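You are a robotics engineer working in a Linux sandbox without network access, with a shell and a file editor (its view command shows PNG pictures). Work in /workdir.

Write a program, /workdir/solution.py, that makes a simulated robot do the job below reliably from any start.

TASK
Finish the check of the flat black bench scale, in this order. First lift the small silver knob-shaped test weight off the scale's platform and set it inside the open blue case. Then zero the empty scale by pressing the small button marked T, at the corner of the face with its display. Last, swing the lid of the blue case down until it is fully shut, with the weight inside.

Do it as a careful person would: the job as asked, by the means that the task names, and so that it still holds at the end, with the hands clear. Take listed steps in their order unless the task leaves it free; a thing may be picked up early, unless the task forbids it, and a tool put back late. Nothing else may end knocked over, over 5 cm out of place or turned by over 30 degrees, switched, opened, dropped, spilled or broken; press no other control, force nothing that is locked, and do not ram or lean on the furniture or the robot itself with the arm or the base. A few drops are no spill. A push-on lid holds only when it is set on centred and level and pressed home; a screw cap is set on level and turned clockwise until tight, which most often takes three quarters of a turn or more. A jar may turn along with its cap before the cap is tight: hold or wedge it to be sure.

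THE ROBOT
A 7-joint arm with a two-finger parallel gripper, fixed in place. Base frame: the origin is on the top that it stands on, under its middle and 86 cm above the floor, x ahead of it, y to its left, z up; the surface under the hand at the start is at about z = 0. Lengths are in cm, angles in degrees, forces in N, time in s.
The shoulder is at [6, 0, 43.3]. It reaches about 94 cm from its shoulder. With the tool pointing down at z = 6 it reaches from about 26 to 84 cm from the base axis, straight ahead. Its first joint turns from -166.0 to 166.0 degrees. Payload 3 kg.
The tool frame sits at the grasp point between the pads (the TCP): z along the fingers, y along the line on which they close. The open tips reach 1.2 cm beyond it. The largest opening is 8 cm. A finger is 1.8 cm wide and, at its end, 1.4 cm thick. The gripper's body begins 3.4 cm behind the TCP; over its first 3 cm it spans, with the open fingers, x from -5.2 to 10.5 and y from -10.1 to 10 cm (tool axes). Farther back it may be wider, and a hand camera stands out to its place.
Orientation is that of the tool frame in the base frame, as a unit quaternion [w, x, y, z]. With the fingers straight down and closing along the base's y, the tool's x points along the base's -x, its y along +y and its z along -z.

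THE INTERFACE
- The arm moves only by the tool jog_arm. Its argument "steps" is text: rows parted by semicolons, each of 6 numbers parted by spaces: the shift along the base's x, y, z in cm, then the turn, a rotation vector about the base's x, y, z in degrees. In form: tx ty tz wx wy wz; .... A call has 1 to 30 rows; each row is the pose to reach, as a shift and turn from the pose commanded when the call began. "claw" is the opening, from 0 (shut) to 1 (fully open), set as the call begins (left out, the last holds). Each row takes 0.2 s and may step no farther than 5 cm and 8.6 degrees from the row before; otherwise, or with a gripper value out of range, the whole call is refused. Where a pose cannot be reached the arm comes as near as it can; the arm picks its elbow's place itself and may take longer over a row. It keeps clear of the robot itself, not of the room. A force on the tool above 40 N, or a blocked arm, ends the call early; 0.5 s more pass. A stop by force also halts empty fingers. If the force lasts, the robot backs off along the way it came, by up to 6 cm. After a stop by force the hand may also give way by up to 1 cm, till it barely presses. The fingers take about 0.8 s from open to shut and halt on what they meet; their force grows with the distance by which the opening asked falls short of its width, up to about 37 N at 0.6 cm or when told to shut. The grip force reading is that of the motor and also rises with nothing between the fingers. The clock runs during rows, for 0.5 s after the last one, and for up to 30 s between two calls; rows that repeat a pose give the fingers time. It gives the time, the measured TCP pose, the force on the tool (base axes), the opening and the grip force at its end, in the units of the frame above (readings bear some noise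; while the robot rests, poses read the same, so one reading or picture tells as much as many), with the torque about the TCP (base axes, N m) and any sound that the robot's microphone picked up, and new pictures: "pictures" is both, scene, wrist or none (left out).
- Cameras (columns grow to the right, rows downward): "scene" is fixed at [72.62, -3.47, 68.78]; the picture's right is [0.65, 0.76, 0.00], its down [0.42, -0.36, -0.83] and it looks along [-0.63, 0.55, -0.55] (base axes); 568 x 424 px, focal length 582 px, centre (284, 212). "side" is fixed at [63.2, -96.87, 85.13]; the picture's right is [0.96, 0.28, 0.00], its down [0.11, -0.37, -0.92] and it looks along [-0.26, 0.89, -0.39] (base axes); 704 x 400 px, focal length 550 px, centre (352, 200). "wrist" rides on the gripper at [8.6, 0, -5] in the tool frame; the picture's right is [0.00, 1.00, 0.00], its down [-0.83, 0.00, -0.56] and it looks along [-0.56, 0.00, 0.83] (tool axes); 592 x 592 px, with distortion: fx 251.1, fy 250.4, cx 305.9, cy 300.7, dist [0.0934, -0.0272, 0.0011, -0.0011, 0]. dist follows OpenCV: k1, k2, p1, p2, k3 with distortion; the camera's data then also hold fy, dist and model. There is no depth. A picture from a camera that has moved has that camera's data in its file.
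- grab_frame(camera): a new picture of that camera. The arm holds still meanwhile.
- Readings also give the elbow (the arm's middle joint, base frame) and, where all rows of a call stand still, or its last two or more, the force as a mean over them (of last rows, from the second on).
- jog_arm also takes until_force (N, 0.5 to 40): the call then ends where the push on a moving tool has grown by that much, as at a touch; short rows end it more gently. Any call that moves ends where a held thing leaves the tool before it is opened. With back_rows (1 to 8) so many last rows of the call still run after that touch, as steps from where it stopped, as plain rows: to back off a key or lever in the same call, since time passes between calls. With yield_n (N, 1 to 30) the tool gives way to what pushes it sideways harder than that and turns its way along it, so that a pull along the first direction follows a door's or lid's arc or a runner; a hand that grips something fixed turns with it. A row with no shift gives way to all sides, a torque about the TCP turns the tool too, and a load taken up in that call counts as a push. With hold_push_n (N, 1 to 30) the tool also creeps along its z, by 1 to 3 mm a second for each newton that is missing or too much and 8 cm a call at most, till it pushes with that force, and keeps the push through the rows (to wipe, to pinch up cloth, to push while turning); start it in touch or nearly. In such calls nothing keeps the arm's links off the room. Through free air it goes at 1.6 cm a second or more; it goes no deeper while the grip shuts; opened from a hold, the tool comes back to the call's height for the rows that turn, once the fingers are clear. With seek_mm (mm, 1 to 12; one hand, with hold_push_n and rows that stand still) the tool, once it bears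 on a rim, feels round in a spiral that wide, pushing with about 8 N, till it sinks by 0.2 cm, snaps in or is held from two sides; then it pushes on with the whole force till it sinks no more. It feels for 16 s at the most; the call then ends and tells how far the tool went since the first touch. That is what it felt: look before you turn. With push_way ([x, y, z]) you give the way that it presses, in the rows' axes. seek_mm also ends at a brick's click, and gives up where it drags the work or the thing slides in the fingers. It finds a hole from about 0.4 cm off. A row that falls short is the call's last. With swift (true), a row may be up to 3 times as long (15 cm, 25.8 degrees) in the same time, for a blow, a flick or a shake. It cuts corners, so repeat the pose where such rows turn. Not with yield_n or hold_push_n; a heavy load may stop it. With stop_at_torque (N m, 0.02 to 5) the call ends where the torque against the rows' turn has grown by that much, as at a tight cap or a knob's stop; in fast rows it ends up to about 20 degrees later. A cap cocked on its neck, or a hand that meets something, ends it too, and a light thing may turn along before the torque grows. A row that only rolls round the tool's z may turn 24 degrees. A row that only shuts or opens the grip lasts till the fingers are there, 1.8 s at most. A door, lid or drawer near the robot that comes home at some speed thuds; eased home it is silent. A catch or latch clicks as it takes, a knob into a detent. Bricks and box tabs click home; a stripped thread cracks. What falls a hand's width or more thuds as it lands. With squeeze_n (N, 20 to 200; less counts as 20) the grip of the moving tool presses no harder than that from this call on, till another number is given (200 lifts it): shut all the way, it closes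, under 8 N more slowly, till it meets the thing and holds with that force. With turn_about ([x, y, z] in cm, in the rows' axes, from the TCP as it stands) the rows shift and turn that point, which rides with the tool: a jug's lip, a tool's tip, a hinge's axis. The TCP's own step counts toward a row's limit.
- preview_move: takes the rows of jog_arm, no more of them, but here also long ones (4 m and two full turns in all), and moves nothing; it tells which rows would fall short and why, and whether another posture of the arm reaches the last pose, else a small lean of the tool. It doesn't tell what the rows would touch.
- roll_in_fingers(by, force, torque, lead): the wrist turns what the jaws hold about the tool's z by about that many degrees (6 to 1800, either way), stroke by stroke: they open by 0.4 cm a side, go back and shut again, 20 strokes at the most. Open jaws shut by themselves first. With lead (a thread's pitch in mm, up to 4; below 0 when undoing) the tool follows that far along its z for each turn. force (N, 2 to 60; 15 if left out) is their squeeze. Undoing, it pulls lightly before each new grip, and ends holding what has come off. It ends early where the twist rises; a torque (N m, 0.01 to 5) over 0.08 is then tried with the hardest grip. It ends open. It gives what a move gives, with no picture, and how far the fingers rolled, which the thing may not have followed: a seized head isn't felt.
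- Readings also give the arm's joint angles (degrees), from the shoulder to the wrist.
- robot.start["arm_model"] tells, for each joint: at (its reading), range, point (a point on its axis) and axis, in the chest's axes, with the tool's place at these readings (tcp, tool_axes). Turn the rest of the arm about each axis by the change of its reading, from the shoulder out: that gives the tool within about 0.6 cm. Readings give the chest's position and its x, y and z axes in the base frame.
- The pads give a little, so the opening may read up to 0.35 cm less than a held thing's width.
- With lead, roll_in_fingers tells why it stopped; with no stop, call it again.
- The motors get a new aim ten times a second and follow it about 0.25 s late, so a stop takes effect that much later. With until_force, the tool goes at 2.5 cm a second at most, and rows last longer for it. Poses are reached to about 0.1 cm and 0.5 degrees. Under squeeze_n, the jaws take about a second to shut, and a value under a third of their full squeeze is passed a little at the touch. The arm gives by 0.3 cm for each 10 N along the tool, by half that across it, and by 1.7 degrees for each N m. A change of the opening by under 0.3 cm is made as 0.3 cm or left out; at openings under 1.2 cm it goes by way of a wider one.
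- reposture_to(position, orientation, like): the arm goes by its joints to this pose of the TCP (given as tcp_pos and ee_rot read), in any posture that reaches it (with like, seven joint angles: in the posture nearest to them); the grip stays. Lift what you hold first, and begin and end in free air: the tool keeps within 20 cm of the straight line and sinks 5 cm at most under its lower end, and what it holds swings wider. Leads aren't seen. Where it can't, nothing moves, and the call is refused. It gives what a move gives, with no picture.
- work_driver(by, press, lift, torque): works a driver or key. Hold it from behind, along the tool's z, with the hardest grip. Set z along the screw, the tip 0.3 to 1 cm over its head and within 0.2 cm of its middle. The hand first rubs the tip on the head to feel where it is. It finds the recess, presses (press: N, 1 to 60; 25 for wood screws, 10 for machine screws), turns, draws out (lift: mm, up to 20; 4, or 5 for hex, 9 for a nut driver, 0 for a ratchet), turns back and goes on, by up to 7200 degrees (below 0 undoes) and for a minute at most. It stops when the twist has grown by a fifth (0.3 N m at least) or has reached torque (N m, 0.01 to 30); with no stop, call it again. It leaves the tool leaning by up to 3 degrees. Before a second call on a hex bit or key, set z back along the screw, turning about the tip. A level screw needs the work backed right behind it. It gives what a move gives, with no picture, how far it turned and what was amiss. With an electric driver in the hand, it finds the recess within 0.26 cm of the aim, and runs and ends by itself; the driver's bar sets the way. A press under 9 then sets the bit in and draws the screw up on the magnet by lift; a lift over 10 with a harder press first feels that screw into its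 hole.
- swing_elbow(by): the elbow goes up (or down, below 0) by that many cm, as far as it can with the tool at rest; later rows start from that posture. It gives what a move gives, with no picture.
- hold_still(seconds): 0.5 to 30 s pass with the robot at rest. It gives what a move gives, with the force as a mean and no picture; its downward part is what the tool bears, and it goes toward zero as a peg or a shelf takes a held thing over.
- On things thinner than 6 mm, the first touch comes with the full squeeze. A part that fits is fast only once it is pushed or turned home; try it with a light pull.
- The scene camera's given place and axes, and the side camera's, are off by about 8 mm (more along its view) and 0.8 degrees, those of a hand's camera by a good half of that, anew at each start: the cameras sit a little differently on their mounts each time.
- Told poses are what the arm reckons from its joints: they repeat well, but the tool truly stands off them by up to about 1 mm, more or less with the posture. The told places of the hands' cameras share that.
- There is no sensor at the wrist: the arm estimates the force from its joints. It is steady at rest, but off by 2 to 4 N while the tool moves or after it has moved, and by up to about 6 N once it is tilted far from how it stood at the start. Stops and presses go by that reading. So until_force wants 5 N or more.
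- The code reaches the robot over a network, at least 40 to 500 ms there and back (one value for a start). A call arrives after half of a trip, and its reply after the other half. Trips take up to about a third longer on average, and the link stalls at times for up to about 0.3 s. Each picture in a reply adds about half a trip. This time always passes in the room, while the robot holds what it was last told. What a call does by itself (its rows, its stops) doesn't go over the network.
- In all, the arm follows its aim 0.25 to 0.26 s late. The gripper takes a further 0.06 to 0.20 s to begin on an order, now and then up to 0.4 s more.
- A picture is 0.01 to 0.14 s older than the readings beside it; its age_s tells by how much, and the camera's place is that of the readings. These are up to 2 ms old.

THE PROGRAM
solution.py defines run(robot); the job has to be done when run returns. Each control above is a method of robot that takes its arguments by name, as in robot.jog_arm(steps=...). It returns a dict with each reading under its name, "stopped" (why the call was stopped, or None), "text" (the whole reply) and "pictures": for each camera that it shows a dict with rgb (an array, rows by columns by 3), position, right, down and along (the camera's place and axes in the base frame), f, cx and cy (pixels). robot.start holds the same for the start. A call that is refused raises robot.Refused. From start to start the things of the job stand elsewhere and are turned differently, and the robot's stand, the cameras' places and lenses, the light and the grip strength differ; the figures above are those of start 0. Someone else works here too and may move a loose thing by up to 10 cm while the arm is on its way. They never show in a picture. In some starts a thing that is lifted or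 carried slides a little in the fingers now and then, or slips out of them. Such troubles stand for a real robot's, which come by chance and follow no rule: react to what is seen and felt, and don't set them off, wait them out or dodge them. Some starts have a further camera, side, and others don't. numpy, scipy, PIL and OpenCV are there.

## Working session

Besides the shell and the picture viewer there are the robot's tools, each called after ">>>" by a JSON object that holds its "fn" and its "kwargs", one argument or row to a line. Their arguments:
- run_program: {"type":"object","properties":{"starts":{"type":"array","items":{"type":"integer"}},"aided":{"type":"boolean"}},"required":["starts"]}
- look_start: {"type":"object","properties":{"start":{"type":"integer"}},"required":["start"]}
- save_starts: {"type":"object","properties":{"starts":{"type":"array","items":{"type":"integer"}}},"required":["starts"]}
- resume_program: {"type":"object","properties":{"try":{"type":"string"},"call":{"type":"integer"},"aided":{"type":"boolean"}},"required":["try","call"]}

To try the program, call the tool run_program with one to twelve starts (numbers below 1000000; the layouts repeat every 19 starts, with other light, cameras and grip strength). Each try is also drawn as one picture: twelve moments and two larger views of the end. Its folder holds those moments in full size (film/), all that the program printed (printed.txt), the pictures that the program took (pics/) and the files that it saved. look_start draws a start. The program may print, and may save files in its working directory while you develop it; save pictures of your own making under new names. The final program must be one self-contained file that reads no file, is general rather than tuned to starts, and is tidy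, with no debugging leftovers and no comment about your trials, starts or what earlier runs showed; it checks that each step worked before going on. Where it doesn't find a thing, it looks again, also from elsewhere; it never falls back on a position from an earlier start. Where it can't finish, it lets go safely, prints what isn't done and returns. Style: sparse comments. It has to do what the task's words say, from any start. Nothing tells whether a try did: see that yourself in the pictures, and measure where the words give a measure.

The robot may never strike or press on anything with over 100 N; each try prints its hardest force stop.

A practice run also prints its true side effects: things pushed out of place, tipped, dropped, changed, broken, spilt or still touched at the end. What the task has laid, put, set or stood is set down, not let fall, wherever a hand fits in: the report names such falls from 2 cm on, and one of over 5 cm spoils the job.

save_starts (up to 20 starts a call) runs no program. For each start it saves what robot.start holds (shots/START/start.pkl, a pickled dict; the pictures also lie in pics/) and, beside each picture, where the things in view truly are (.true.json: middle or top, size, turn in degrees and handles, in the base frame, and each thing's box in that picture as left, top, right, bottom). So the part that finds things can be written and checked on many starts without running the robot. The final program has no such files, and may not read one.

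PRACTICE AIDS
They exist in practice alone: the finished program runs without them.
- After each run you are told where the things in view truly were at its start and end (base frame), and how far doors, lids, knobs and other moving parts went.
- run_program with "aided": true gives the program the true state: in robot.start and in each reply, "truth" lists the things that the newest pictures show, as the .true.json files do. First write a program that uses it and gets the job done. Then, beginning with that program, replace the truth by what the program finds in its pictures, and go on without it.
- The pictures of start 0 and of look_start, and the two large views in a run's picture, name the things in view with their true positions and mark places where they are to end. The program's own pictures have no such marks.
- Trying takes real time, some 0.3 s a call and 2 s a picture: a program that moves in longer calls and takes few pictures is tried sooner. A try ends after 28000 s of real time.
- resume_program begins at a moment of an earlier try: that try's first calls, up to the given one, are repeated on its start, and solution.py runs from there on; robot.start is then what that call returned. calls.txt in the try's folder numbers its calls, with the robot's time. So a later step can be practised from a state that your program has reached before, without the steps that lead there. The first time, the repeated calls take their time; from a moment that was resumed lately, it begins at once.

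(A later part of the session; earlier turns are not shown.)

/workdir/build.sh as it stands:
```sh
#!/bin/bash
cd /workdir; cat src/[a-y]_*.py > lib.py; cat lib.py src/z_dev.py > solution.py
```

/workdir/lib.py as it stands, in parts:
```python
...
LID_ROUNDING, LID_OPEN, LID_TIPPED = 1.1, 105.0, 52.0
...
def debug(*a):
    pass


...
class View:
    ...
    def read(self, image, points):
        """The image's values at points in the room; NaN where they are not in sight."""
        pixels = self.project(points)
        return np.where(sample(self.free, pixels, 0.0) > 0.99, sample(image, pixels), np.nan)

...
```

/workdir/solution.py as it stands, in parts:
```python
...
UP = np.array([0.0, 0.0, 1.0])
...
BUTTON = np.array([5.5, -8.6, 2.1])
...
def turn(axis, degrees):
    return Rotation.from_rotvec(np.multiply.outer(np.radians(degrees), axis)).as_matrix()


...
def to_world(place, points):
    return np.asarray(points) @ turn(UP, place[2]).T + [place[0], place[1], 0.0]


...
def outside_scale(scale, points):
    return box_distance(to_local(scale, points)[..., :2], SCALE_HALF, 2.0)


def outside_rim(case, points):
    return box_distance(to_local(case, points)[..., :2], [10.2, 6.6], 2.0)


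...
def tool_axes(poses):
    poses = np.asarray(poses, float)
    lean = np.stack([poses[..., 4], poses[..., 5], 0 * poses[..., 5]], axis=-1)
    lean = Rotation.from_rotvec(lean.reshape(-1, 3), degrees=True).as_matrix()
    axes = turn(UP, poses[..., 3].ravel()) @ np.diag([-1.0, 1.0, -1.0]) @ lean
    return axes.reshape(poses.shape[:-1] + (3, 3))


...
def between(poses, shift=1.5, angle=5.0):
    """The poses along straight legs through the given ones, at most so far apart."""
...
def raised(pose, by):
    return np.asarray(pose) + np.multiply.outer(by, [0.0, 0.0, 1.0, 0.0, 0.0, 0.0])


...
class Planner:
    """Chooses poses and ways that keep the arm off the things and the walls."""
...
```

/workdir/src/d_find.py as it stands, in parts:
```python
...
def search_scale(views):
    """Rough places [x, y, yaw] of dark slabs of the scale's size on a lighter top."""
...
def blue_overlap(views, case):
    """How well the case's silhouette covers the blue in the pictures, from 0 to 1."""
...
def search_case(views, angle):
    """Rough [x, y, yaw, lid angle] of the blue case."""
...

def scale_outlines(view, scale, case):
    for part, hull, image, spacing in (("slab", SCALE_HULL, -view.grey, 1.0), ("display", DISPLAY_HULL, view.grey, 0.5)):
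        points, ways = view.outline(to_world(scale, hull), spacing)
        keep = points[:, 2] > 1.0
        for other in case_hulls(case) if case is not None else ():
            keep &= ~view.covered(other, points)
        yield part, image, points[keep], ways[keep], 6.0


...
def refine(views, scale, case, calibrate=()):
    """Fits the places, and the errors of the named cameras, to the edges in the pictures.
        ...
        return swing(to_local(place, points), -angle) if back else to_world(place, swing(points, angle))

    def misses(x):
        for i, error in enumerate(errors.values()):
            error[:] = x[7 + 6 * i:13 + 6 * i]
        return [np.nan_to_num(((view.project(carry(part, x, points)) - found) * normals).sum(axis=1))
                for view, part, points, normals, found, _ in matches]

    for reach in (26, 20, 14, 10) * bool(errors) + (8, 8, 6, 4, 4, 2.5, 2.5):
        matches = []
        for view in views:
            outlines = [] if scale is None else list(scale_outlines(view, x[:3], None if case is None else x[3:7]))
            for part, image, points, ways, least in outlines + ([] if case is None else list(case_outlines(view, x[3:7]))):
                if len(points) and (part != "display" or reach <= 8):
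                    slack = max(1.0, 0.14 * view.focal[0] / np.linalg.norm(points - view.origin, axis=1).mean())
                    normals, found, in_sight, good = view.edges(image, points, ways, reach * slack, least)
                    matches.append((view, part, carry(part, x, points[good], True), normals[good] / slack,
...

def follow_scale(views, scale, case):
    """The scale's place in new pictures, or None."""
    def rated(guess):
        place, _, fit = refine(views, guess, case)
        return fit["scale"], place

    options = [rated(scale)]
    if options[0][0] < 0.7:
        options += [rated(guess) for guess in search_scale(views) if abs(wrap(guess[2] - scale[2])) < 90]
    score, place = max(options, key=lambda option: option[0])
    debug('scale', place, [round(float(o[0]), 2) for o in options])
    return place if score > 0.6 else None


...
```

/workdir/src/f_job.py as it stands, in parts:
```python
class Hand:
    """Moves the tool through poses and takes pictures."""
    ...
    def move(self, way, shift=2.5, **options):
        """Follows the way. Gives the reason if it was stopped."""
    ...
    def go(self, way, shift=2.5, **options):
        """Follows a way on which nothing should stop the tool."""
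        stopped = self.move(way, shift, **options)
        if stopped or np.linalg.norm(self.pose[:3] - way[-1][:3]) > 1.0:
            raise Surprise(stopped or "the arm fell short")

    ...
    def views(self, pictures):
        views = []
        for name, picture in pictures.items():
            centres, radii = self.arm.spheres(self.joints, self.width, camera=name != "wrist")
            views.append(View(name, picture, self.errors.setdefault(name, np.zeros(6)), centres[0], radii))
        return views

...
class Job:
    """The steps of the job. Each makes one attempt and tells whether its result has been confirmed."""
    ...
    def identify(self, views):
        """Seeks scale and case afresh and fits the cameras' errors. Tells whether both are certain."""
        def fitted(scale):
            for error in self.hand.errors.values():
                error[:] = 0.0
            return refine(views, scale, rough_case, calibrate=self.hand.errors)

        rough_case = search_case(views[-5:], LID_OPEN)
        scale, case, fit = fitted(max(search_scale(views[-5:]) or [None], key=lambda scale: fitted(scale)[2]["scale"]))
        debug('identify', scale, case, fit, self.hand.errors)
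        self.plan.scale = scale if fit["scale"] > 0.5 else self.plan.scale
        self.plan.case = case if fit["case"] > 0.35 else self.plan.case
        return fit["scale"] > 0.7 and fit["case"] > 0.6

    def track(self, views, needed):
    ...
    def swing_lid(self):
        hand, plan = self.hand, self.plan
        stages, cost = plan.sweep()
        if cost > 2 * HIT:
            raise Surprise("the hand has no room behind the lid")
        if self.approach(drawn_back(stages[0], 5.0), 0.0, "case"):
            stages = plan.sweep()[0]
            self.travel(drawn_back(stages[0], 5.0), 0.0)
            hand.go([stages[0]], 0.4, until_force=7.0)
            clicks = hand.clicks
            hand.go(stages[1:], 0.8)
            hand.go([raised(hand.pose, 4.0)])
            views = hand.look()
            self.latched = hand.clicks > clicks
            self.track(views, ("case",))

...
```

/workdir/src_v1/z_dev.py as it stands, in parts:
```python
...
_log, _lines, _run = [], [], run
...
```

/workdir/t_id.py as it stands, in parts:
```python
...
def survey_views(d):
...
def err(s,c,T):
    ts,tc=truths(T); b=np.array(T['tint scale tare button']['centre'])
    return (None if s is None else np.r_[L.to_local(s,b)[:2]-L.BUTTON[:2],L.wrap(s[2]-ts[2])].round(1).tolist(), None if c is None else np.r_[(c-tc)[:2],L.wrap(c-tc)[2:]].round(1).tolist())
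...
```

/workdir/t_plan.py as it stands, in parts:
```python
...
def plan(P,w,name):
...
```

```bash
cd /workdir && grep -h ^identify runs/008_*/debug.txt | awk 'NR%2==0' | sed 's/.*} {/{/' | cut -c1-220; cat t_id.py; tail -n +13 v/id1.txt
```

```text
{'scene': [0.3, 1.32, 0.22, -0.74, 0.76, -0.47], 'wrist': [0.42, -0.05, -0.54, 0.28, -0.08, -0.08], 'side': [0.02, 0.06, -0.66, -0.05, -0.19, -0.21]}
{'scene': [0.32, 0.53, -0.99, -0.43, -0.54, 0.56], 'wrist': [-0.53, 0.52, -0.16, -0.15, 0.3, -0.0], 'side': [-0.04, 0.21, -1.59, -0.19, 0.25, 0.08]}
{'scene': [0.55, 1.58, 0.04, -0.32, -0.16, -0.88], 'wrist': [-0.06, -0.06, -0.41, 0.19, 0.27, -0.03], 'side': [0.14, 1.11, -0.65, 0.17, 0.01, -0.06]}
{'scene': [0.55, 0.1, -0.71, -0.2, 0.7, 0.29], 'wrist': [0.06, 0.49, 0.36, -0.57, -0.24, -0.08], 'side': [-0.55, 0.4, -0.23, -0.38, -0.26, -0.17]}
{'scene': [-0.04, 1.76, 0.33, -0.3, 0.86, 0.14], 'wrist': [-0.01, 0.26, 0.15, -0.15, -0.23, -0.7], 'side': [0.0, 0.72, -0.15, -0.37, 0.09, -0.44]}
{'scene': [0.01, 0.07, 0.82, 0.22, 0.03, -0.7], 'wrist': [0.05, 0.11, -0.58, 0.29, 0.04, 0.02], 'side': [0.14, 0.21, -1.01, -0.09, -0.35, 0.04]}
{'scene': [0.3, 1.05, -0.69, -0.1, -0.25, -0.32], 'wrist': [0.14, -0.34, -0.25, 0.34, -0.22, -0.19], 'side': [0.04, 0.01, 0.11, -0.28, -0.04, 0.15]}
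{'scene': [0.01, 0.66, 0.02, -0.7, -0.16, -0.22], 'wrist': [0.15, 0.32, -0.38, -0.41, 0.06, -0.77], 'side': [0.53, 0.03, -0.87, -0.31, 0.09, -0.64]}
{'scene': [0.24, 3.41, -0.3, -1.18, 0.32, -0.23], 'wrist': [-0.4, 0.39, 0.86, -0.19, 0.35, -0.19], 'side': [0.14, 0.4, 0.08, -0.93, 0.1, 0.05]}
{'scene': [-0.17, 1.0, 1.67, -1.76, -0.33, -0.5], 'wrist': [-0.51, 0.51, -0.02, -0.12, -0.11, 0.06], 'side': [-0.15, 0.74, 0.63, -0.76, 0.69, -0.05]}
{'scene': [3.43, -0.61, 0.12, 0.8, 0.31, -2.69], 'wrist': [-0.27, -0.04, 0.15, -0.27, -0.07, -0.35], 'side': [-0.01, 0.94, -0.72, -0.84, 0.07, 0.1]}
{'scene': [3.87, 0.22, -0.31, 0.31, 0.59, -2.7], 'wrist': [-0.24, -0.01, 0.15, -0.31, 0.03, -0.32], 'side': [0.03, 0.83, -0.95, -0.8, 0.07, 0.09]}
{'scene': [0.82, 1.06, 0.33, 0.26, 0.26, -0.04], 'wrist': [0.35, 0.54, -0.11, -0.06, 0.05, -0.91], 'side': [-0.0, 0.09, -1.41, -0.24, 0.05, -0.49]}
from dev import *; import lib as L, sys, time
def survey_views(d):
    log=pickle.load(open(d+'/log.pkl','rb')); arm=L.Arm(log[0][2]); T={}; R=[]; n=0
    for name,kw,r in log:
        for t in r.get('truth') or []:
            if t['name']=='lunch box' and 'top' in t: t['centre']=t['top']
            T[t['name']]=t
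        if name!='start' and r.get('pictures'): R.append(r)
        if name=='grab_frame' or len(R)==3 and 'side' not in log[0][2]['pictures']: break
    return mkviews(L,arm,R),mkviews(L,arm,[log[0][2]]),T
def err(s,c,T):
    ts,tc=truths(T); b=np.array(T['tint scale tare button']['centre'])
    return (None if s is None else np.r_[L.to_local(s,b)[:2]-L.BUTTON[:2],L.wrap(s[2]-ts[2])].round(1).tolist(), None if c is None else np.r_[(c-tc)[:2],L.wrap(c-tc)[2:]].round(1).tolist())
if __name__=='__main__':
  for d in sys.argv[1:]:
    (V,E),(V0,E0),T=survey_views(d); print(d)
    for nm,W,EE in (('start',V0,E0),('survey',V,E)):
        t=time.time(); C=L.search_scale(W[-5:]); case=L.search_case(W[-5:],105.); t1=time.time()-t
        for R in ((8,4,2.5),(8,8,6,4,4,2.5,2.5))[nm=='start':]:
            res=[]
            for s in C or [None]:
                for e in EE.values(): e[:]=0
                res.append(L.refine(W,s,case,EE,R))
            res.sort(key=lambda r:-sum(r[2].values()))
            print('  ',nm,len(R),len(C),*err(*res[0][:2],T),[round(r[2]['scale'],2).item() for r in res],round(res[0][2]['case'],2),f'{t1:.1f}s {time.time()-t:.1f}s')
006_start0 [0.1, -0.3, -0.3] [0.0, -0.1, -0.1, -0.2] 0.92/0.97 0.64/0.13 0.90 || [0.1, -0.3, -0.3] [0.0, -0.1, -0.1, -0.2] 0.92/0.97 0.65/0.13 0.91 || [0.1, -0.3, -0.2] [0.0, -0.1, -0.1, -0.2] 0.92/0.97 0.65/0.13 0.90 ||
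006_start1 [-0.0, 0.1, -0.4] [0.2, -0.1, -0.5, 0.1] 0.94/0.92 0.69/0.10 0.90 || [0.0, 0.1, -0.5] [0.2, -0.1, -0.6, 0.1] 0.93/0.92 0.69/0.10 0.90 || [-0.0, 0.1, -0.3] [0.2, -0.1, -0.4, 0.1] 0.94/0.92 0.69/0.10 0.89 ||
006_start3 [0.1, -0.1, 0.1] [0.1, -0.1, 0.5, 0.1] 0.95/0.97 0.68/0.14 0.97 || [0.1, -0.1, 0.0] [0.1, -0.1, 0.4, 0.1] 0.95/0.97 0.68/0.14 0.97 || [0.1, -0.1, -0.0] [0.1, -0.1, 0.4, 0.1] 0.95/0.97 0.68/0.14 0.97 ||
006_start4 [0.1, -0.1, 0.0] [-0.1, -0.1, 0.5, 0.5] 0.92/0.92 0.64/0.05 0.91 || [0.1, -0.1, -0.0] [-0.0, -0.1, 0.5, 0.5] 0.92/0.92 0.64/0.05 0.91 || [0.1, -0.1, 0.2] [-0.1, -0.1, 0.7, 0.5] 0.92/0.92 0.64/0.05 0.91 ||
007_start14 [0.1, -0.2, -0.1] [0.0, -0.2, 0.4, -0.3] 0.94/0.96 0.68/0.14 0.97 || [0.1, -0.2, -0.4] [0.1, -0.2, 0.1, -0.3] 0.94/0.96 0.68/0.14 0.97 || [0.2, -0.2, -0.6] [0.1, -0.2, -0.1, -0.3] 0.94/0.96 0.68/0.14 0.97 ||
```

```bash
cd /workdir && pkill -f t_id2.py; python3 - <<'EOF'
import re
p='src/d_find.py'; s=open(p).read()
s=s.replace('''def scale_outlines(view, scale, case):''','''def aim(view, case):
    """Pans and tilts a camera till the case lies on the blue in its picture."""
    def miss(angles):
        view.error[3:5] = angles
        return 0.004 * angles @ angles - blue_overlap([view], case)

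    miss(minimize(miss, np.zeros(2), method="Nelder-Mead", options={"initial_simplex": np.eye(3, 2, -1), "maxfev": 40}).x)


def scale_outlines(view, scale, case):''')
s=s.replace('''    for reach in (26, 20, 14, 10) * bool(errors) + (8, 8, 6, 4, 4, 2.5, 2.5):''','''    for reach in WIDE * bool(errors) + (8, 8, 6, 4, 4, 2.5, 2.5):''')
s=s.replace('''def follow_scale(views, scale, case):''','''def seek_both(views, errors):
    """Seeks scale and case afresh and fits the cameras' errors. Gives the same as refine."""
    def fitted(scale):
        for name, error in errors.items():
            error[:] = aimed[name]
        return refine(views, scale, case, calibrate=errors)

    for error in errors.values():
        error[:] = 0.0
    case = search_case(views[-5:], LID_OPEN)
    for view in views:
        if case is not None and view.name != "wrist":
            aim(view, case)
    aimed = copy.deepcopy(errors)
    return fitted(max(search_scale(views[-5:]) or [None], key=lambda scale: sum(fitted(scale)[2].values())))


WIDE = (14, 10)


def follow_scale(views, scale, case):''')
open(p,'w').write(s)
p='src/f_job.py'; s=open(p).read()
a=s.index('        def fitted(scale):'); b=s.index("        debug('identify'")
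s=s[:a]+'        scale, case, fit = seek_both(views, self.hand.errors)\n'+s[b:]
s=s.replace('hand.go(stages[1:], 0.8)','hand.go(stages[1:], 0.25, until_force=15.0)')
open(p,'w').write(s)
EOF
./build.sh
cat > t_id2.py <<'EOF'
from t_id import *
import zlib
L.WIDE=eval(sys.argv[1]); ks=eval(sys.argv[2])
for d in sys.argv[3:]:
    rng=np.random.default_rng(zlib.crc32(d.encode()))
    (V,E),(V0,E0),T=survey_views(d); o=[]; base=[(v.told_origin,v.told_axes) for v in V]
    for k in ks:
        t=time.process_time()
        extra={n:k*rng.normal(size=6)*([.3,.3,.3,.3,.3,.3] if n=='wrist' else [.8,.8,1.3,.8,.8,.8]) for n in E}
        for v,b in zip(V,base):
            v.told_origin,v.told_axes=b
            E[v.name][:]=extra[v.name]; v.told_origin,v.told_axes=v.origin,v.axes; E[v.name][:]=0
        s,c,f=L.seek_both(V,E)
        o+=[*err(s,c,T),'%.2f/%.2f/%.2f'%tuple(f.values()),'BAD' if min(f.values())<.8 else '','||']
    print(d[5:],*o,'%.0fs'%(time.process_time()-t),flush=True)
EOF
export OMP_NUM_THREADS=1 OPENBLAS_NUM_THREADS=1
(python3 t_id2.py "(14,10)" "(0,1.3,1.3)" runs/008_start{38..49} > v/id2.txt 2>&1 &) ; timeout 560 python3 t_id2.py "()" "(0,1.3,1.3)" runs/008_start{38..49} > v/id3.txt 2>&1; cat v/id2.txt; echo; cat v/id3.txt
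```

```text
008_start38 [0.0, -0.2, -0.1] [0.1, -0.1, -0.0, -0.2] 0.92/0.96/0.97  || [0.0, -0.2, -0.1] [0.1, -0.1, -0.0, -0.2] 0.92/0.97/0.97  || [0.0, -0.2, -0.3] [0.1, -0.1, -0.2, -0.2] 0.92/0.97/0.97  || 11s
008_start39 [0.0, -0.0, 0.1] [-0.0, -0.1, -0.0, 0.1] 0.94/0.92/0.90  || [0.1, -0.0, -0.3] [0.0, -0.2, -0.4, 0.1] 0.94/0.92/0.90  || [0.0, -0.0, 0.0] [0.0, -0.1, -0.1, 0.1] 0.94/0.92/0.90  || 10s
008_start40 [0.1, -0.1, -0.3] [0.1, -0.3, -0.2, -0.2] 0.93/0.96/0.92  || [0.1, -0.1, -0.3] [0.1, -0.3, -0.2, -0.2] 0.93/0.96/0.92  || [0.1, -0.1, -0.4] [0.1, -0.3, -0.3, -0.2] 0.93/0.96/0.92  || 10s
008_start41 [0.0, -0.2, -0.0] [0.0, -0.1, 0.1, 0.1] 0.92/0.97/0.93  || [-0.0, -0.2, 0.2] [-0.0, -0.0, 0.4, 0.1] 0.92/0.97/0.93  || [0.0, -0.2, -0.0] [0.0, -0.1, 0.1, 0.1] 0.92/0.97/0.93  || 10s
008_start42 [-0.0, -0.2, -0.1] [0.1, 0.0, 0.3, 0.5] 0.93/0.97/0.90  || [-0.1, -0.1, 0.4] [-0.0, 0.1, 0.8, 0.5] 0.93/0.97/0.90  || [-0.0, -0.2, -0.1] [0.1, 0.1, 0.3, 0.5] 0.93/0.97/0.90  || 10s
008_start43 [0.2, -0.0, -0.0] [-0.0, -0.1, 0.0, 0.0] 0.96/0.97/0.96  || [0.2, -0.0, -0.3] [-0.0, -0.2, -0.2, 0.0] 0.96/0.97/0.96  || [0.2, -0.0, -0.5] [0.0, -0.2, -0.5, 0.0] 0.96/0.97/0.96  || 11s
008_start44 [0.2, -0.2, -0.4] [0.1, -0.2, -0.2, 0.0] 0.92/0.97/0.95  || [0.2, -0.2, -0.5] [0.1, -0.2, -0.3, 0.0] 0.92/0.97/0.95  || [0.2, -0.2, -0.8] [0.1, -0.3, -0.6, 0.0] 0.92/0.97/0.95  || 11s
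008_start45 [0.2, -0.1, -0.6] [-0.1, -0.3, -0.2, 0.9] 0.96/0.97/0.90  || [0.3, -0.1, -0.8] [-0.1, -0.3, -0.3, 1.0] 0.96/0.97/0.90  || [0.2, -0.1, -0.5] [-0.1, -0.3, -0.1, 0.9] 0.96/0.97/0.90  || 11s
008_start46 [-0.0, -0.1, -0.1] [0.1, 0.0, -0.3, 0.7] 0.93/0.96/0.84  || [-0.1, -0.0, 0.2] [0.0, 0.1, -0.0, 0.8] 0.93/0.96/0.84  || [-0.1, -0.0, 0.5] [-0.0, 0.1, 0.3, 0.7] 0.93/0.96/0.84  || 13s
008_start47 [0.0, -0.2, -0.2] [-0.0, -0.1, -0.1, -0.2] 0.95/0.97/0.89  || [0.1, -0.2, -0.7] [0.0, -0.3, -0.7, -0.2] 0.94/0.97/0.90  || [0.1, -0.2, -0.5] [-0.0, -0.2, -0.5, -0.2] 0.95/0.97/0.89  || 11s

008_start38 [0.0, -0.2, -0.1] [0.1, -0.1, -0.0, -0.2] 0.92/0.96/0.97  || [0.0, -0.2, -0.1] [0.1, -0.1, -0.0, -0.2] 0.92/0.97/0.97  || [0.0, -0.2, -0.3] [0.1, -0.1, -0.2, -0.2] 0.92/0.97/0.97  || 10s
008_start39 [0.0, -0.0, 0.1] [-0.0, -0.1, -0.0, 0.1] 0.94/0.92/0.90  || [1.0, 1.7, 0.2] [0.6, -2.1, -0.1, 0.4] 0.75/0.78/0.65 BAD || [3.3, -0.1, 1.3] [-2.5, -2.5, 1.1, 0.5] 0.70/0.74/0.55 BAD || 9s
008_start40 [0.1, -0.1, -0.3] [0.1, -0.3, -0.2, -0.2] 0.93/0.96/0.92  || [0.1, -0.1, -0.3] [0.1, -0.3, -0.2, -0.2] 0.93/0.96/0.92  || [0.1, -0.1, -0.4] [0.1, -0.3, -0.3, -0.2] 0.93/0.96/0.92  || 9s
008_start41 [0.0, -0.2, -0.1] [0.0, -0.1, 0.1, 0.1] 0.92/0.97/0.93  || [-0.0, -0.2, 0.2] [-0.0, -0.0, 0.4, 0.1] 0.92/0.97/0.93  || [0.0, -0.2, -0.0] [0.0, -0.1, 0.1, 0.1] 0.92/0.97/0.93  || 9s
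008_start42 [-0.0, -0.2, -0.1] [0.1, 0.0, 0.3, 0.5] 0.93/0.97/0.90  || [-0.1, -0.1, 0.4] [-0.0, 0.1, 0.8, 0.5] 0.93/0.97/0.90  || [-0.0, -0.2, -0.1] [0.1, 0.1, 0.3, 0.5] 0.93/0.97/0.90  || 9s
008_start43 [0.2, -0.0, -0.0] [-0.0, -0.1, 0.0, 0.0] 0.96/0.97/0.96  || [0.2, -0.0, -0.3] [-0.0, -0.2, -0.2, 0.0] 0.96/0.97/0.96  || [0.2, -0.0, -0.5] [0.0, -0.2, -0.5, 0.0] 0.96/0.97/0.96  || 9s
008_start44 [0.2, -0.2, -0.4] [0.1, -0.2, -0.2, 0.0] 0.92/0.97/0.95  || [0.2, -0.2, -0.5] [0.1, -0.2, -0.3, 0.0] 0.92/0.97/0.95  || [0.2, -0.2, -0.8] [0.1, -0.3, -0.6, 0.0] 0.92/0.97/0.95  || 10s
008_start45 [0.2, -0.1, -0.6] [-0.1, -0.3, -0.2, 0.9] 0.96/0.97/0.90  || [0.3, -0.1, -0.8] [-0.1, -0.3, -0.3, 1.0] 0.96/0.97/0.90  || [0.2, -0.1, -0.5] [-0.1, -0.3, -0.1, 0.9] 0.96/0.97/0.90  || 10s
008_start46 [-0.0, -0.1, -0.1] [0.1, 0.0, -0.3, 0.7] 0.93/0.96/0.84  || [-0.1, -0.0, 0.2] [0.0, 0.1, -0.0, 0.8] 0.93/0.96/0.84  || [-0.1, -0.0, 0.5] [-0.0, 0.1, 0.3, 0.7] 0.93/0.96/0.84  || 11s
008_start47 [0.0, -0.2, -0.2] [-0.0, -0.1, -0.1, -0.2] 0.95/0.97/0.89  || [0.1, -0.2, -0.7] [0.0, -0.3, -0.7, -0.2] 0.94/0.97/0.90  || [-2.4, -0.6, -1.0] [2.1, 1.4, -1.1, 0.1] 0.68/0.79/0.59 BAD || 13s
008_start48 [0.0, -0.1, -0.3] [0.1, -0.2, -0.3, 0.1] 0.93/0.97/0.89  || [-0.1, -0.1, 0.4] [0.1, -0.1, 0.4, 0.1] 0.93/0.97/0.89  || [0.0, -0.1, -0.1] [0.1, -0.2, -0.1, 0.1] 0.93/0.97/0.89  || 10s
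008_start49 [0.0, -0.1, 0.0] [0.2, -0.1, -0.4, 0.1] 0.93/0.97/0.94  || [0.0, -0.0, 0.2] [0.2, -0.1, -0.3, 0.1] 0.93/0.97/0.94  || [0.1, -0.1, -0.4] [0.2, -0.2, -0.8, 0.1] 0.93/0.97/0.94  || 11s
```

```bash
cd /workdir && sleep 45; tail -n 2 v/id2.txt; export OMP_NUM_THREADS=1 OPENBLAS_NUM_THREADS=1
D="runs/006_start0 runs/006_start1 runs/006_start3 runs/006_start4 runs/007_start14 runs/007_start15 runs/007_start16 runs/007_start17 runs/007_start18 runs/007_start19 runs/007_start21 runs/007_start23 runs/007_start25 runs/007_start28 runs/005_start13 runs/005_start2 runs/006_start5 runs/006_start6 runs/006_start7 runs/006_start8 runs/006_start9"
cp lib.py /tmp/lib_snapshot.py
(python3 t_id2.py "(14,10)" "(1.5,1.5)" $D > v/id4.txt 2>&1 &) ; timeout 520 python3 t_id2.py "(20,14,10)" "(1.5,1.5)" $D > v/id5.txt 2>&1; cat v/id4.txt; echo; cat v/id5.txt
```

```text
008_start48 [0.0, -0.1, -0.3] [0.1, -0.2, -0.3, 0.1] 0.93/0.97/0.89  || [-0.1, -0.1, 0.4] [0.1, -0.1, 0.4, 0.1] 0.93/0.97/0.89  || [0.0, -0.1, -0.1] [0.1, -0.2, -0.1, 0.1] 0.93/0.97/0.89  || 12s
008_start49 [0.0, -0.1, 0.0] [0.2, -0.1, -0.4, 0.1] 0.93/0.97/0.94  || [0.0, -0.0, 0.2] [0.2, -0.1, -0.3, 0.1] 0.93/0.97/0.94  || [0.1, -0.1, -0.4] [0.2, -0.2, -0.8, 0.1] 0.93/0.97/0.94  || 12s
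006_start0 [0.1, -0.3, -0.2] [0.0, -0.1, -0.0, -0.2] 0.92/0.97/0.91  || [0.0, -0.3, 0.0] [-0.0, -0.1, 0.1, -0.2] 0.92/0.97/0.90  || 12s
006_start1 [0.1, 0.1, -0.8] [0.2, -0.2, -0.9, 0.1] 0.94/0.92/0.90  || [-0.1, 0.1, -0.1] [0.1, -0.1, -0.2, 0.1] 0.94/0.92/0.90  || 12s
006_start3 [0.0, -0.0, 0.5] [0.0, 0.0, 0.9, 0.1] 0.95/0.97/0.96  || [0.1, -0.1, -0.4] [0.2, -0.2, 0.0, 0.1] 0.95/0.97/0.97  || 12s
006_start4 [0.3, -0.2, -1.1] [0.2, -0.3, -0.7, 0.5] 0.93/0.92/0.90  || [0.0, -0.1, 0.4] [-0.1, -0.0, 0.9, 0.5] 0.92/0.92/0.91  || 12s
007_start14 [0.1, -0.2, -0.1] [0.0, -0.2, 0.4, -0.3] 0.94/0.96/0.97  || [0.2, -0.2, -0.6] [0.1, -0.2, -0.1, -0.3] 0.94/0.96/0.97  || 12s
007_start15 [0.2, -0.2, -0.9] [-0.0, -0.5, -1.2, 0.3] 0.93/0.97/0.89  || [0.1, -0.2, -0.2] [-0.1, -0.3, -0.5, 0.3] 0.93/0.97/0.89  || 12s
007_start16 [0.1, -0.1, -0.3] [0.1, -0.1, -0.2, 0.1] 0.92/0.97/0.97  || [0.1, -0.1, -0.6] [0.2, -0.2, -0.5, 0.1] 0.92/0.97/0.97  || 18s
007_start17 [0.0, 0.0, 0.8] [-0.0, 0.1, 0.8, 0.3] 0.96/0.95/0.93  || [0.0, 0.0, 0.7] [-0.0, 0.1, 0.8, 0.3] 0.96/0.95/0.93  || 10s
007_start18 [0.1, -0.2, -0.4] [0.2, 0.1, -0.4, 0.1] 0.94/0.96/0.96  || [0.1, -0.2, -0.4] [0.2, 0.1, -0.4, 0.1] 0.94/0.96/0.96  || 9s
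007_start19 [0.0, -0.1, 0.6] [-0.1, -0.1, 0.8, -0.2] 0.92/0.96/0.95  || [0.2, -0.3, -1.3] [0.3, -0.3, -1.1, -0.3] 0.92/0.96/0.95  || 10s
007_start21 [0.1, -0.2, -0.1] [-0.0, -0.2, -0.1, -0.1] 0.92/0.97/0.89  || [0.1, -0.2, 0.0] [-0.0, -0.2, -0.0, -0.1] 0.92/0.97/0.89  || 10s
007_start23 [0.1, -0.2, -0.5] [0.1, -0.1, -0.1, 0.5] 0.90/0.96/0.91  || [0.0, -0.1, -0.1] [0.0, -0.1, 0.4, 0.5] 0.90/0.96/0.91  || 10s
007_start25 [0.2, -0.3, -1.0] [0.1, -0.3, -1.0, 0.0] 0.88/0.97/0.97  || [-0.0, -0.1, 0.7] [-0.1, 0.2, 0.7, 0.0] 0.89/0.97/0.97  || 10s
007_start28 [-0.1, -0.2, -0.0] [-0.1, -0.0, -0.1, 0.6] 0.94/0.96/0.87  || [-0.0, -0.3, -0.9] [-0.0, -0.3, -1.0, 0.6] 0.95/0.96/0.87  || 10s
005_start13 [-0.0, -0.1, 0.3] [-0.1, -0.1, 0.3, 0.5] 0.91/0.94/0.91  || [-0.1, -0.1, 0.4] [-0.2, -0.1, 0.5, 0.4] 0.91/0.94/0.91  || 10s
005_start2 [0.1, -0.2, -0.4] [0.1, -0.3, -0.4, -0.2] 0.94/0.97/0.92  || [0.1, -0.2, -0.3] [0.1, -0.3, -0.4, -0.2] 0.94/0.97/0.92  || 9s
006_start5 [0.1, -0.1, -0.3] [0.1, -0.0, -0.3, 0.4] 0.94/0.97/0.92  || [0.0, -0.1, 0.1] [0.1, 0.0, 0.0, 0.3] 0.94/0.97/0.92  || 10s
006_start6 [0.1, -0.1, -0.4] [0.2, -0.2, -0.4, 0.0] 0.96/0.97/0.96  || [0.0, -0.0, -0.0] [0.1, -0.0, 0.0, 0.0] 0.96/0.97/0.96  || 10s
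006_start7 [-0.0, -0.3, -0.0] [0.0, 0.1, -0.0, 0.2] 0.94/0.97/0.90  || [-0.1, -0.2, 0.4] [-0.0, 0.2, 0.4, 0.2] 0.94/0.97/0.90  || 10s
006_start8 [-0.1, 0.0, 0.1] [0.1, 0.0, 0.2, -0.5] 0.91/0.92/0.80  || [-0.0, -0.0, -0.5] [0.2, -0.1, -0.4, -0.5] 0.91/0.92/0.80  || 10s
006_start9 [0.0, -0.1, 0.1] [-0.1, -0.0, 0.1, -0.0] 0.96/0.92/0.85  || [0.0, -0.1, -0.1] [-0.0, -0.1, -0.1, -0.0] 0.96/0.92/0.86  || 10s

006_start0 [0.1, -0.3, -0.2] [0.0, -0.1, -0.0, -0.2] 0.92/0.97/0.91  || [0.0, -0.3, 0.0] [-0.0, -0.1, 0.1, -0.2] 0.92/0.97/0.90  || 12s
006_start1 [0.1, 0.1, -0.8] [0.2, -0.2, -0.9, 0.1] 0.94/0.92/0.90  || [-0.1, 0.1, -0.1] [0.1, -0.1, -0.2, 0.1] 0.94/0.92/0.90  || 12s
006_start3 [0.0, -0.0, 0.5] [0.0, 0.0, 0.9, 0.1] 0.95/0.97/0.96  || [0.1, -0.1, -0.4] [0.2, -0.2, 0.0, 0.1] 0.95/0.97/0.97  || 12s
006_start4 [0.3, -0.2, -1.1] [0.2, -0.3, -0.7, 0.5] 0.93/0.92/0.90  || [0.0, -0.1, 0.4] [-0.1, -0.0, 0.9, 0.5] 0.92/0.92/0.91  || 12s
007_start14 [0.1, -0.2, -0.1] [0.0, -0.2, 0.4, -0.3] 0.94/0.96/0.97  || [0.2, -0.2, -0.6] [0.1, -0.2, -0.1, -0.3] 0.94/0.96/0.97  || 13s
007_start15 [0.2, -0.2, -0.9] [-0.0, -0.5, -1.2, 0.3] 0.93/0.97/0.89  || [0.1, -0.2, -0.2] [-0.1, -0.3, -0.5, 0.3] 0.93/0.97/0.89  || 13s
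007_start16 [0.1, -0.1, -0.3] [0.1, -0.1, -0.2, 0.1] 0.92/0.97/0.97  || [0.1, -0.1, -0.6] [0.2, -0.2, -0.5, 0.1] 0.92/0.97/0.97  || 19s
007_start17 [0.0, 0.0, 0.8] [-0.0, 0.1, 0.8, 0.3] 0.96/0.95/0.93  || [0.0, 0.0, 0.7] [-0.0, 0.1, 0.8, 0.3] 0.96/0.95/0.93  || 10s
007_start18 [0.1, -0.2, -0.4] [0.2, 0.1, -0.4, 0.1] 0.94/0.96/0.96  || [0.1, -0.2, -0.4] [0.2, 0.1, -0.4, 0.1] 0.94/0.96/0.96  || 10s
007_start19 [0.0, -0.1, 0.6] [-0.1, -0.1, 0.8, -0.2] 0.92/0.96/0.95  || [0.2, -0.3, -1.3] [0.3, -0.3, -1.1, -0.3] 0.92/0.96/0.95  || 11s
007_start21 [0.1, -0.2, -0.1] [-0.0, -0.2, -0.1, -0.1] 0.92/0.97/0.89  || [0.1, -0.2, 0.0] [-0.0, -0.2, -0.0, -0.1] 0.92/0.97/0.89  || 11s
007_start23 [0.1, -0.2, -0.5] [0.1, -0.1, -0.1, 0.5] 0.90/0.96/0.91  || [0.0, -0.1, -0.1] [0.0, -0.1, 0.4, 0.5] 0.90/0.96/0.91  || 10s
007_start25 [0.2, -0.3, -1.0] [0.1, -0.3, -1.0, 0.0] 0.88/0.97/0.97  || [-0.0, -0.1, 0.7] [-0.1, 0.2, 0.7, 0.0] 0.89/0.97/0.97  || 10s
007_start28 [-0.1, -0.2, -0.0] [-0.1, -0.0, -0.1, 0.6] 0.94/0.96/0.87  || [-0.0, -0.3, -0.9] [-0.0, -0.3, -1.0, 0.6] 0.95/0.96/0.87  || 11s
005_start13 [-0.0, -0.1, 0.3] [-0.1, -0.1, 0.3, 0.5] 0.91/0.94/0.91  || [-0.1, -0.1, 0.4] [-0.2, -0.1, 0.5, 0.4] 0.91/0.94/0.91  || 10s
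005_start2 [0.1, -0.2, -0.4] [0.1, -0.3, -0.4, -0.2] 0.94/0.97/0.92  || [0.1, -0.2, -0.3] [0.1, -0.3, -0.4, -0.2] 0.94/0.97/0.92  || 10s
006_start5 [0.1, -0.1, -0.3] [0.1, -0.0, -0.3, 0.4] 0.94/0.97/0.92  || [0.0, -0.1, 0.1] [0.1, 0.0, 0.0, 0.3] 0.94/0.97/0.92  || 10s
006_start6 [0.1, -0.1, -0.4] [0.2, -0.2, -0.4, 0.0] 0.96/0.97/0.96  || [0.0, -0.0, -0.0] [0.1, -0.0, 0.0, 0.0] 0.96/0.97/0.96  || 10s
006_start7 [-0.0, -0.3, -0.0] [0.0, 0.1, -0.0, 0.2] 0.94/0.97/0.90  || [-0.1, -0.2, 0.4] [-0.0, 0.2, 0.4, 0.2] 0.94/0.97/0.90  || 10s
006_start8 [-0.1, 0.0, 0.1] [0.1, 0.0, 0.2, -0.5] 0.91/0.92/0.80  || [-0.0, -0.0, -0.5] [0.2, -0.1, -0.4, -0.5] 0.91/0.92/0.80  || 11s
006_start9 [0.0, -0.1, 0.1] [-0.1, -0.0, 0.1, -0.0] 0.96/0.92/0.85  || [0.0, -0.1, -0.1] [-0.0, -0.1, -0.1, -0.0] 0.96/0.92/0.86  || 10s
```

```bash
cd /workdir && python3 - <<'EOF'
p='src/d_find.py'; s=open(p).read()
s=s.replace("WIDE = (14, 10)\n\n\n","").replace("for reach in WIDE *","for reach in (20, 14, 10) *")
open(p,'w').write(s)
p='src/f_job.py'; s=open(p).read()
s=s.replace('''        return fit["scale"] > 0.7 and fit["case"] > 0.6
''','''        return min(fit["scale"], fit["display"] + 0.1, fit["case"] + 0.1) > max(0.85 - 0.05 * self.surveys, 0.65)
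''')
open(p,'w').write(s)
EOF
cat > exp_fault.py <<'EOF'


# fault injection for practice only
import os
_MODES = MODES
for _i in range(99):
    try:
        os.mkdir(f'/workdir/v/slots/{_i}'); break
    except FileExistsError:
        pass
MODE, _state = _MODES[_i % len(_MODES)], {'done': False}
_jog, _init, _survey, _take, _press, _sweep, _note = Hand.jog, Job.__init__, Job.survey, Job.take, Job.press, Planner.sweep, Hand.note


def init(self, robot):
    _state['job'] = self
    debug('HOOK mode', MODE); print('mode', MODE)
    if MODE == 'noside':
        robot.start['pictures'].pop('side', None)
    _init(self, robot)


def jog(self, poses, **options):
    job = _state['job']
    if MODE.startswith('drop') and not _state['done'] and job.taken_at is not None and 0.7 < self.width < 3 and len(poses) > 2 and 'claw' not in options and poses[:, 2].min() > job.taken_at[2] + 0.5:
        poses = between([self.pose, *poses], 0.6, 7)[1:]
        ds, dc = outside_scale(job.plan.scale, poses[:, :3]), outside_rim(job.plan.case, poses[:, :3])
        hit = {'drop_scale': ds > -3, 'drop_edge': ds > 0.2, 'drop_table': np.minimum(ds, dc) > min(2.5, np.minimum(ds, dc).max() - 0.01), 'drop_rim': dc < 0.5, 'drop_rim2': dc < -0.4, 'drop_in': dc < -2.5}[MODE]
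        if hit.any():
            _state['done'] = True
            k = hit.argmax()
            self.move(poses[:k + 1], 1.6)
            _jog(self, np.tile(self.pose, (4, 1)), claw=0.6); _jog(self, np.tile(self.pose, (5, 1)), claw=0.0)
            debug('HOOK dropped')
            self.move(poses[k:], 1.6)
        else:
            self.move.__func__(type('H', (), {'pose': self.pose, 'jog': lambda _, p, **o: _jog(self, p, **o)})(), poses, 1.6)
        return {'stopped': None}
    return _jog(self, poses, **options)


def survey(self):
    _survey(self)
    if not _state['done'] and MODE.startswith('moved'):
        _state['done'] = True
        d = self.plan.scale[:2] - self.plan.case[:2]; d /= np.linalg.norm(d)
        d = np.array([*d, 0.0])
        if MODE == 'moved_scale':
            self.plan.scale = self.plan.scale + 8 * d + [0, 0, 10]; self.weight = self.weight._replace(foot=self.weight.foot + 8 * d)
        if MODE == 'moved_weight':
            self.weight = self.weight._replace(foot=self.weight.foot + 9 * turn(UP, 90) @ d)
        if MODE == 'moved_case':
            self.plan.case = self.plan.case + [*(-6 * d[:2]), 10, 0]
        debug('HOOK belief shifted')


def take(self, pose):
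    if MODE == 'miss_grip' and not _state['done']:
        _state['done'] = True
        pose = pose + [*(tool_axes(pose)[:, 0] * 2.8)[:2], 0, 0, 0, 0]
    _take(self, pose)


def press(self, point, force):
    if MODE == 'miss_button' and not _state['done']:
        _state['done'] = True
        point = to_world(self.plan.scale, BUTTON + [0, 3, 0])
    return _press(self, point, force)


def sweep(self):
    stages, cost = _sweep(self)
    if MODE == 'miss_lid' and not any('HOOK missed' in l for l in _lines):
        if any(l.startswith('hook') for l in _lines[-6:-1]) or _state.get('n', 0) >= 9:
            pass
        stages = raised(stages, 2.5)
        if len([l for l in _lines if 'until_force=15' in l]):
            debug('HOOK missed'); return _sweep(self)
    return stages, cost


Job.__init__, Hand.jog, Job.survey, Job.take, Job.press, Planner.sweep = init, jog, survey, take, press, sweep
EOF
cat > fault.sh <<'EOF'
#!/bin/bash
./build.sh; rm -rf v/slots; mkdir -p v/slots
(cat solution.py; echo "MODES = '$*'.split()"; cat exp_fault.py) > /tmp/s.py; mv /tmp/s.py solution.py
EOF
chmod +x fault.sh; ./fault.sh drop_scale drop_edge drop_table drop_rim drop_rim2 drop_in miss_grip miss_button miss_lid noside moved_scale moved_weight; python3 -c "import ast;ast.parse(open('solution.py').read())"
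```

```text
(no output)
```

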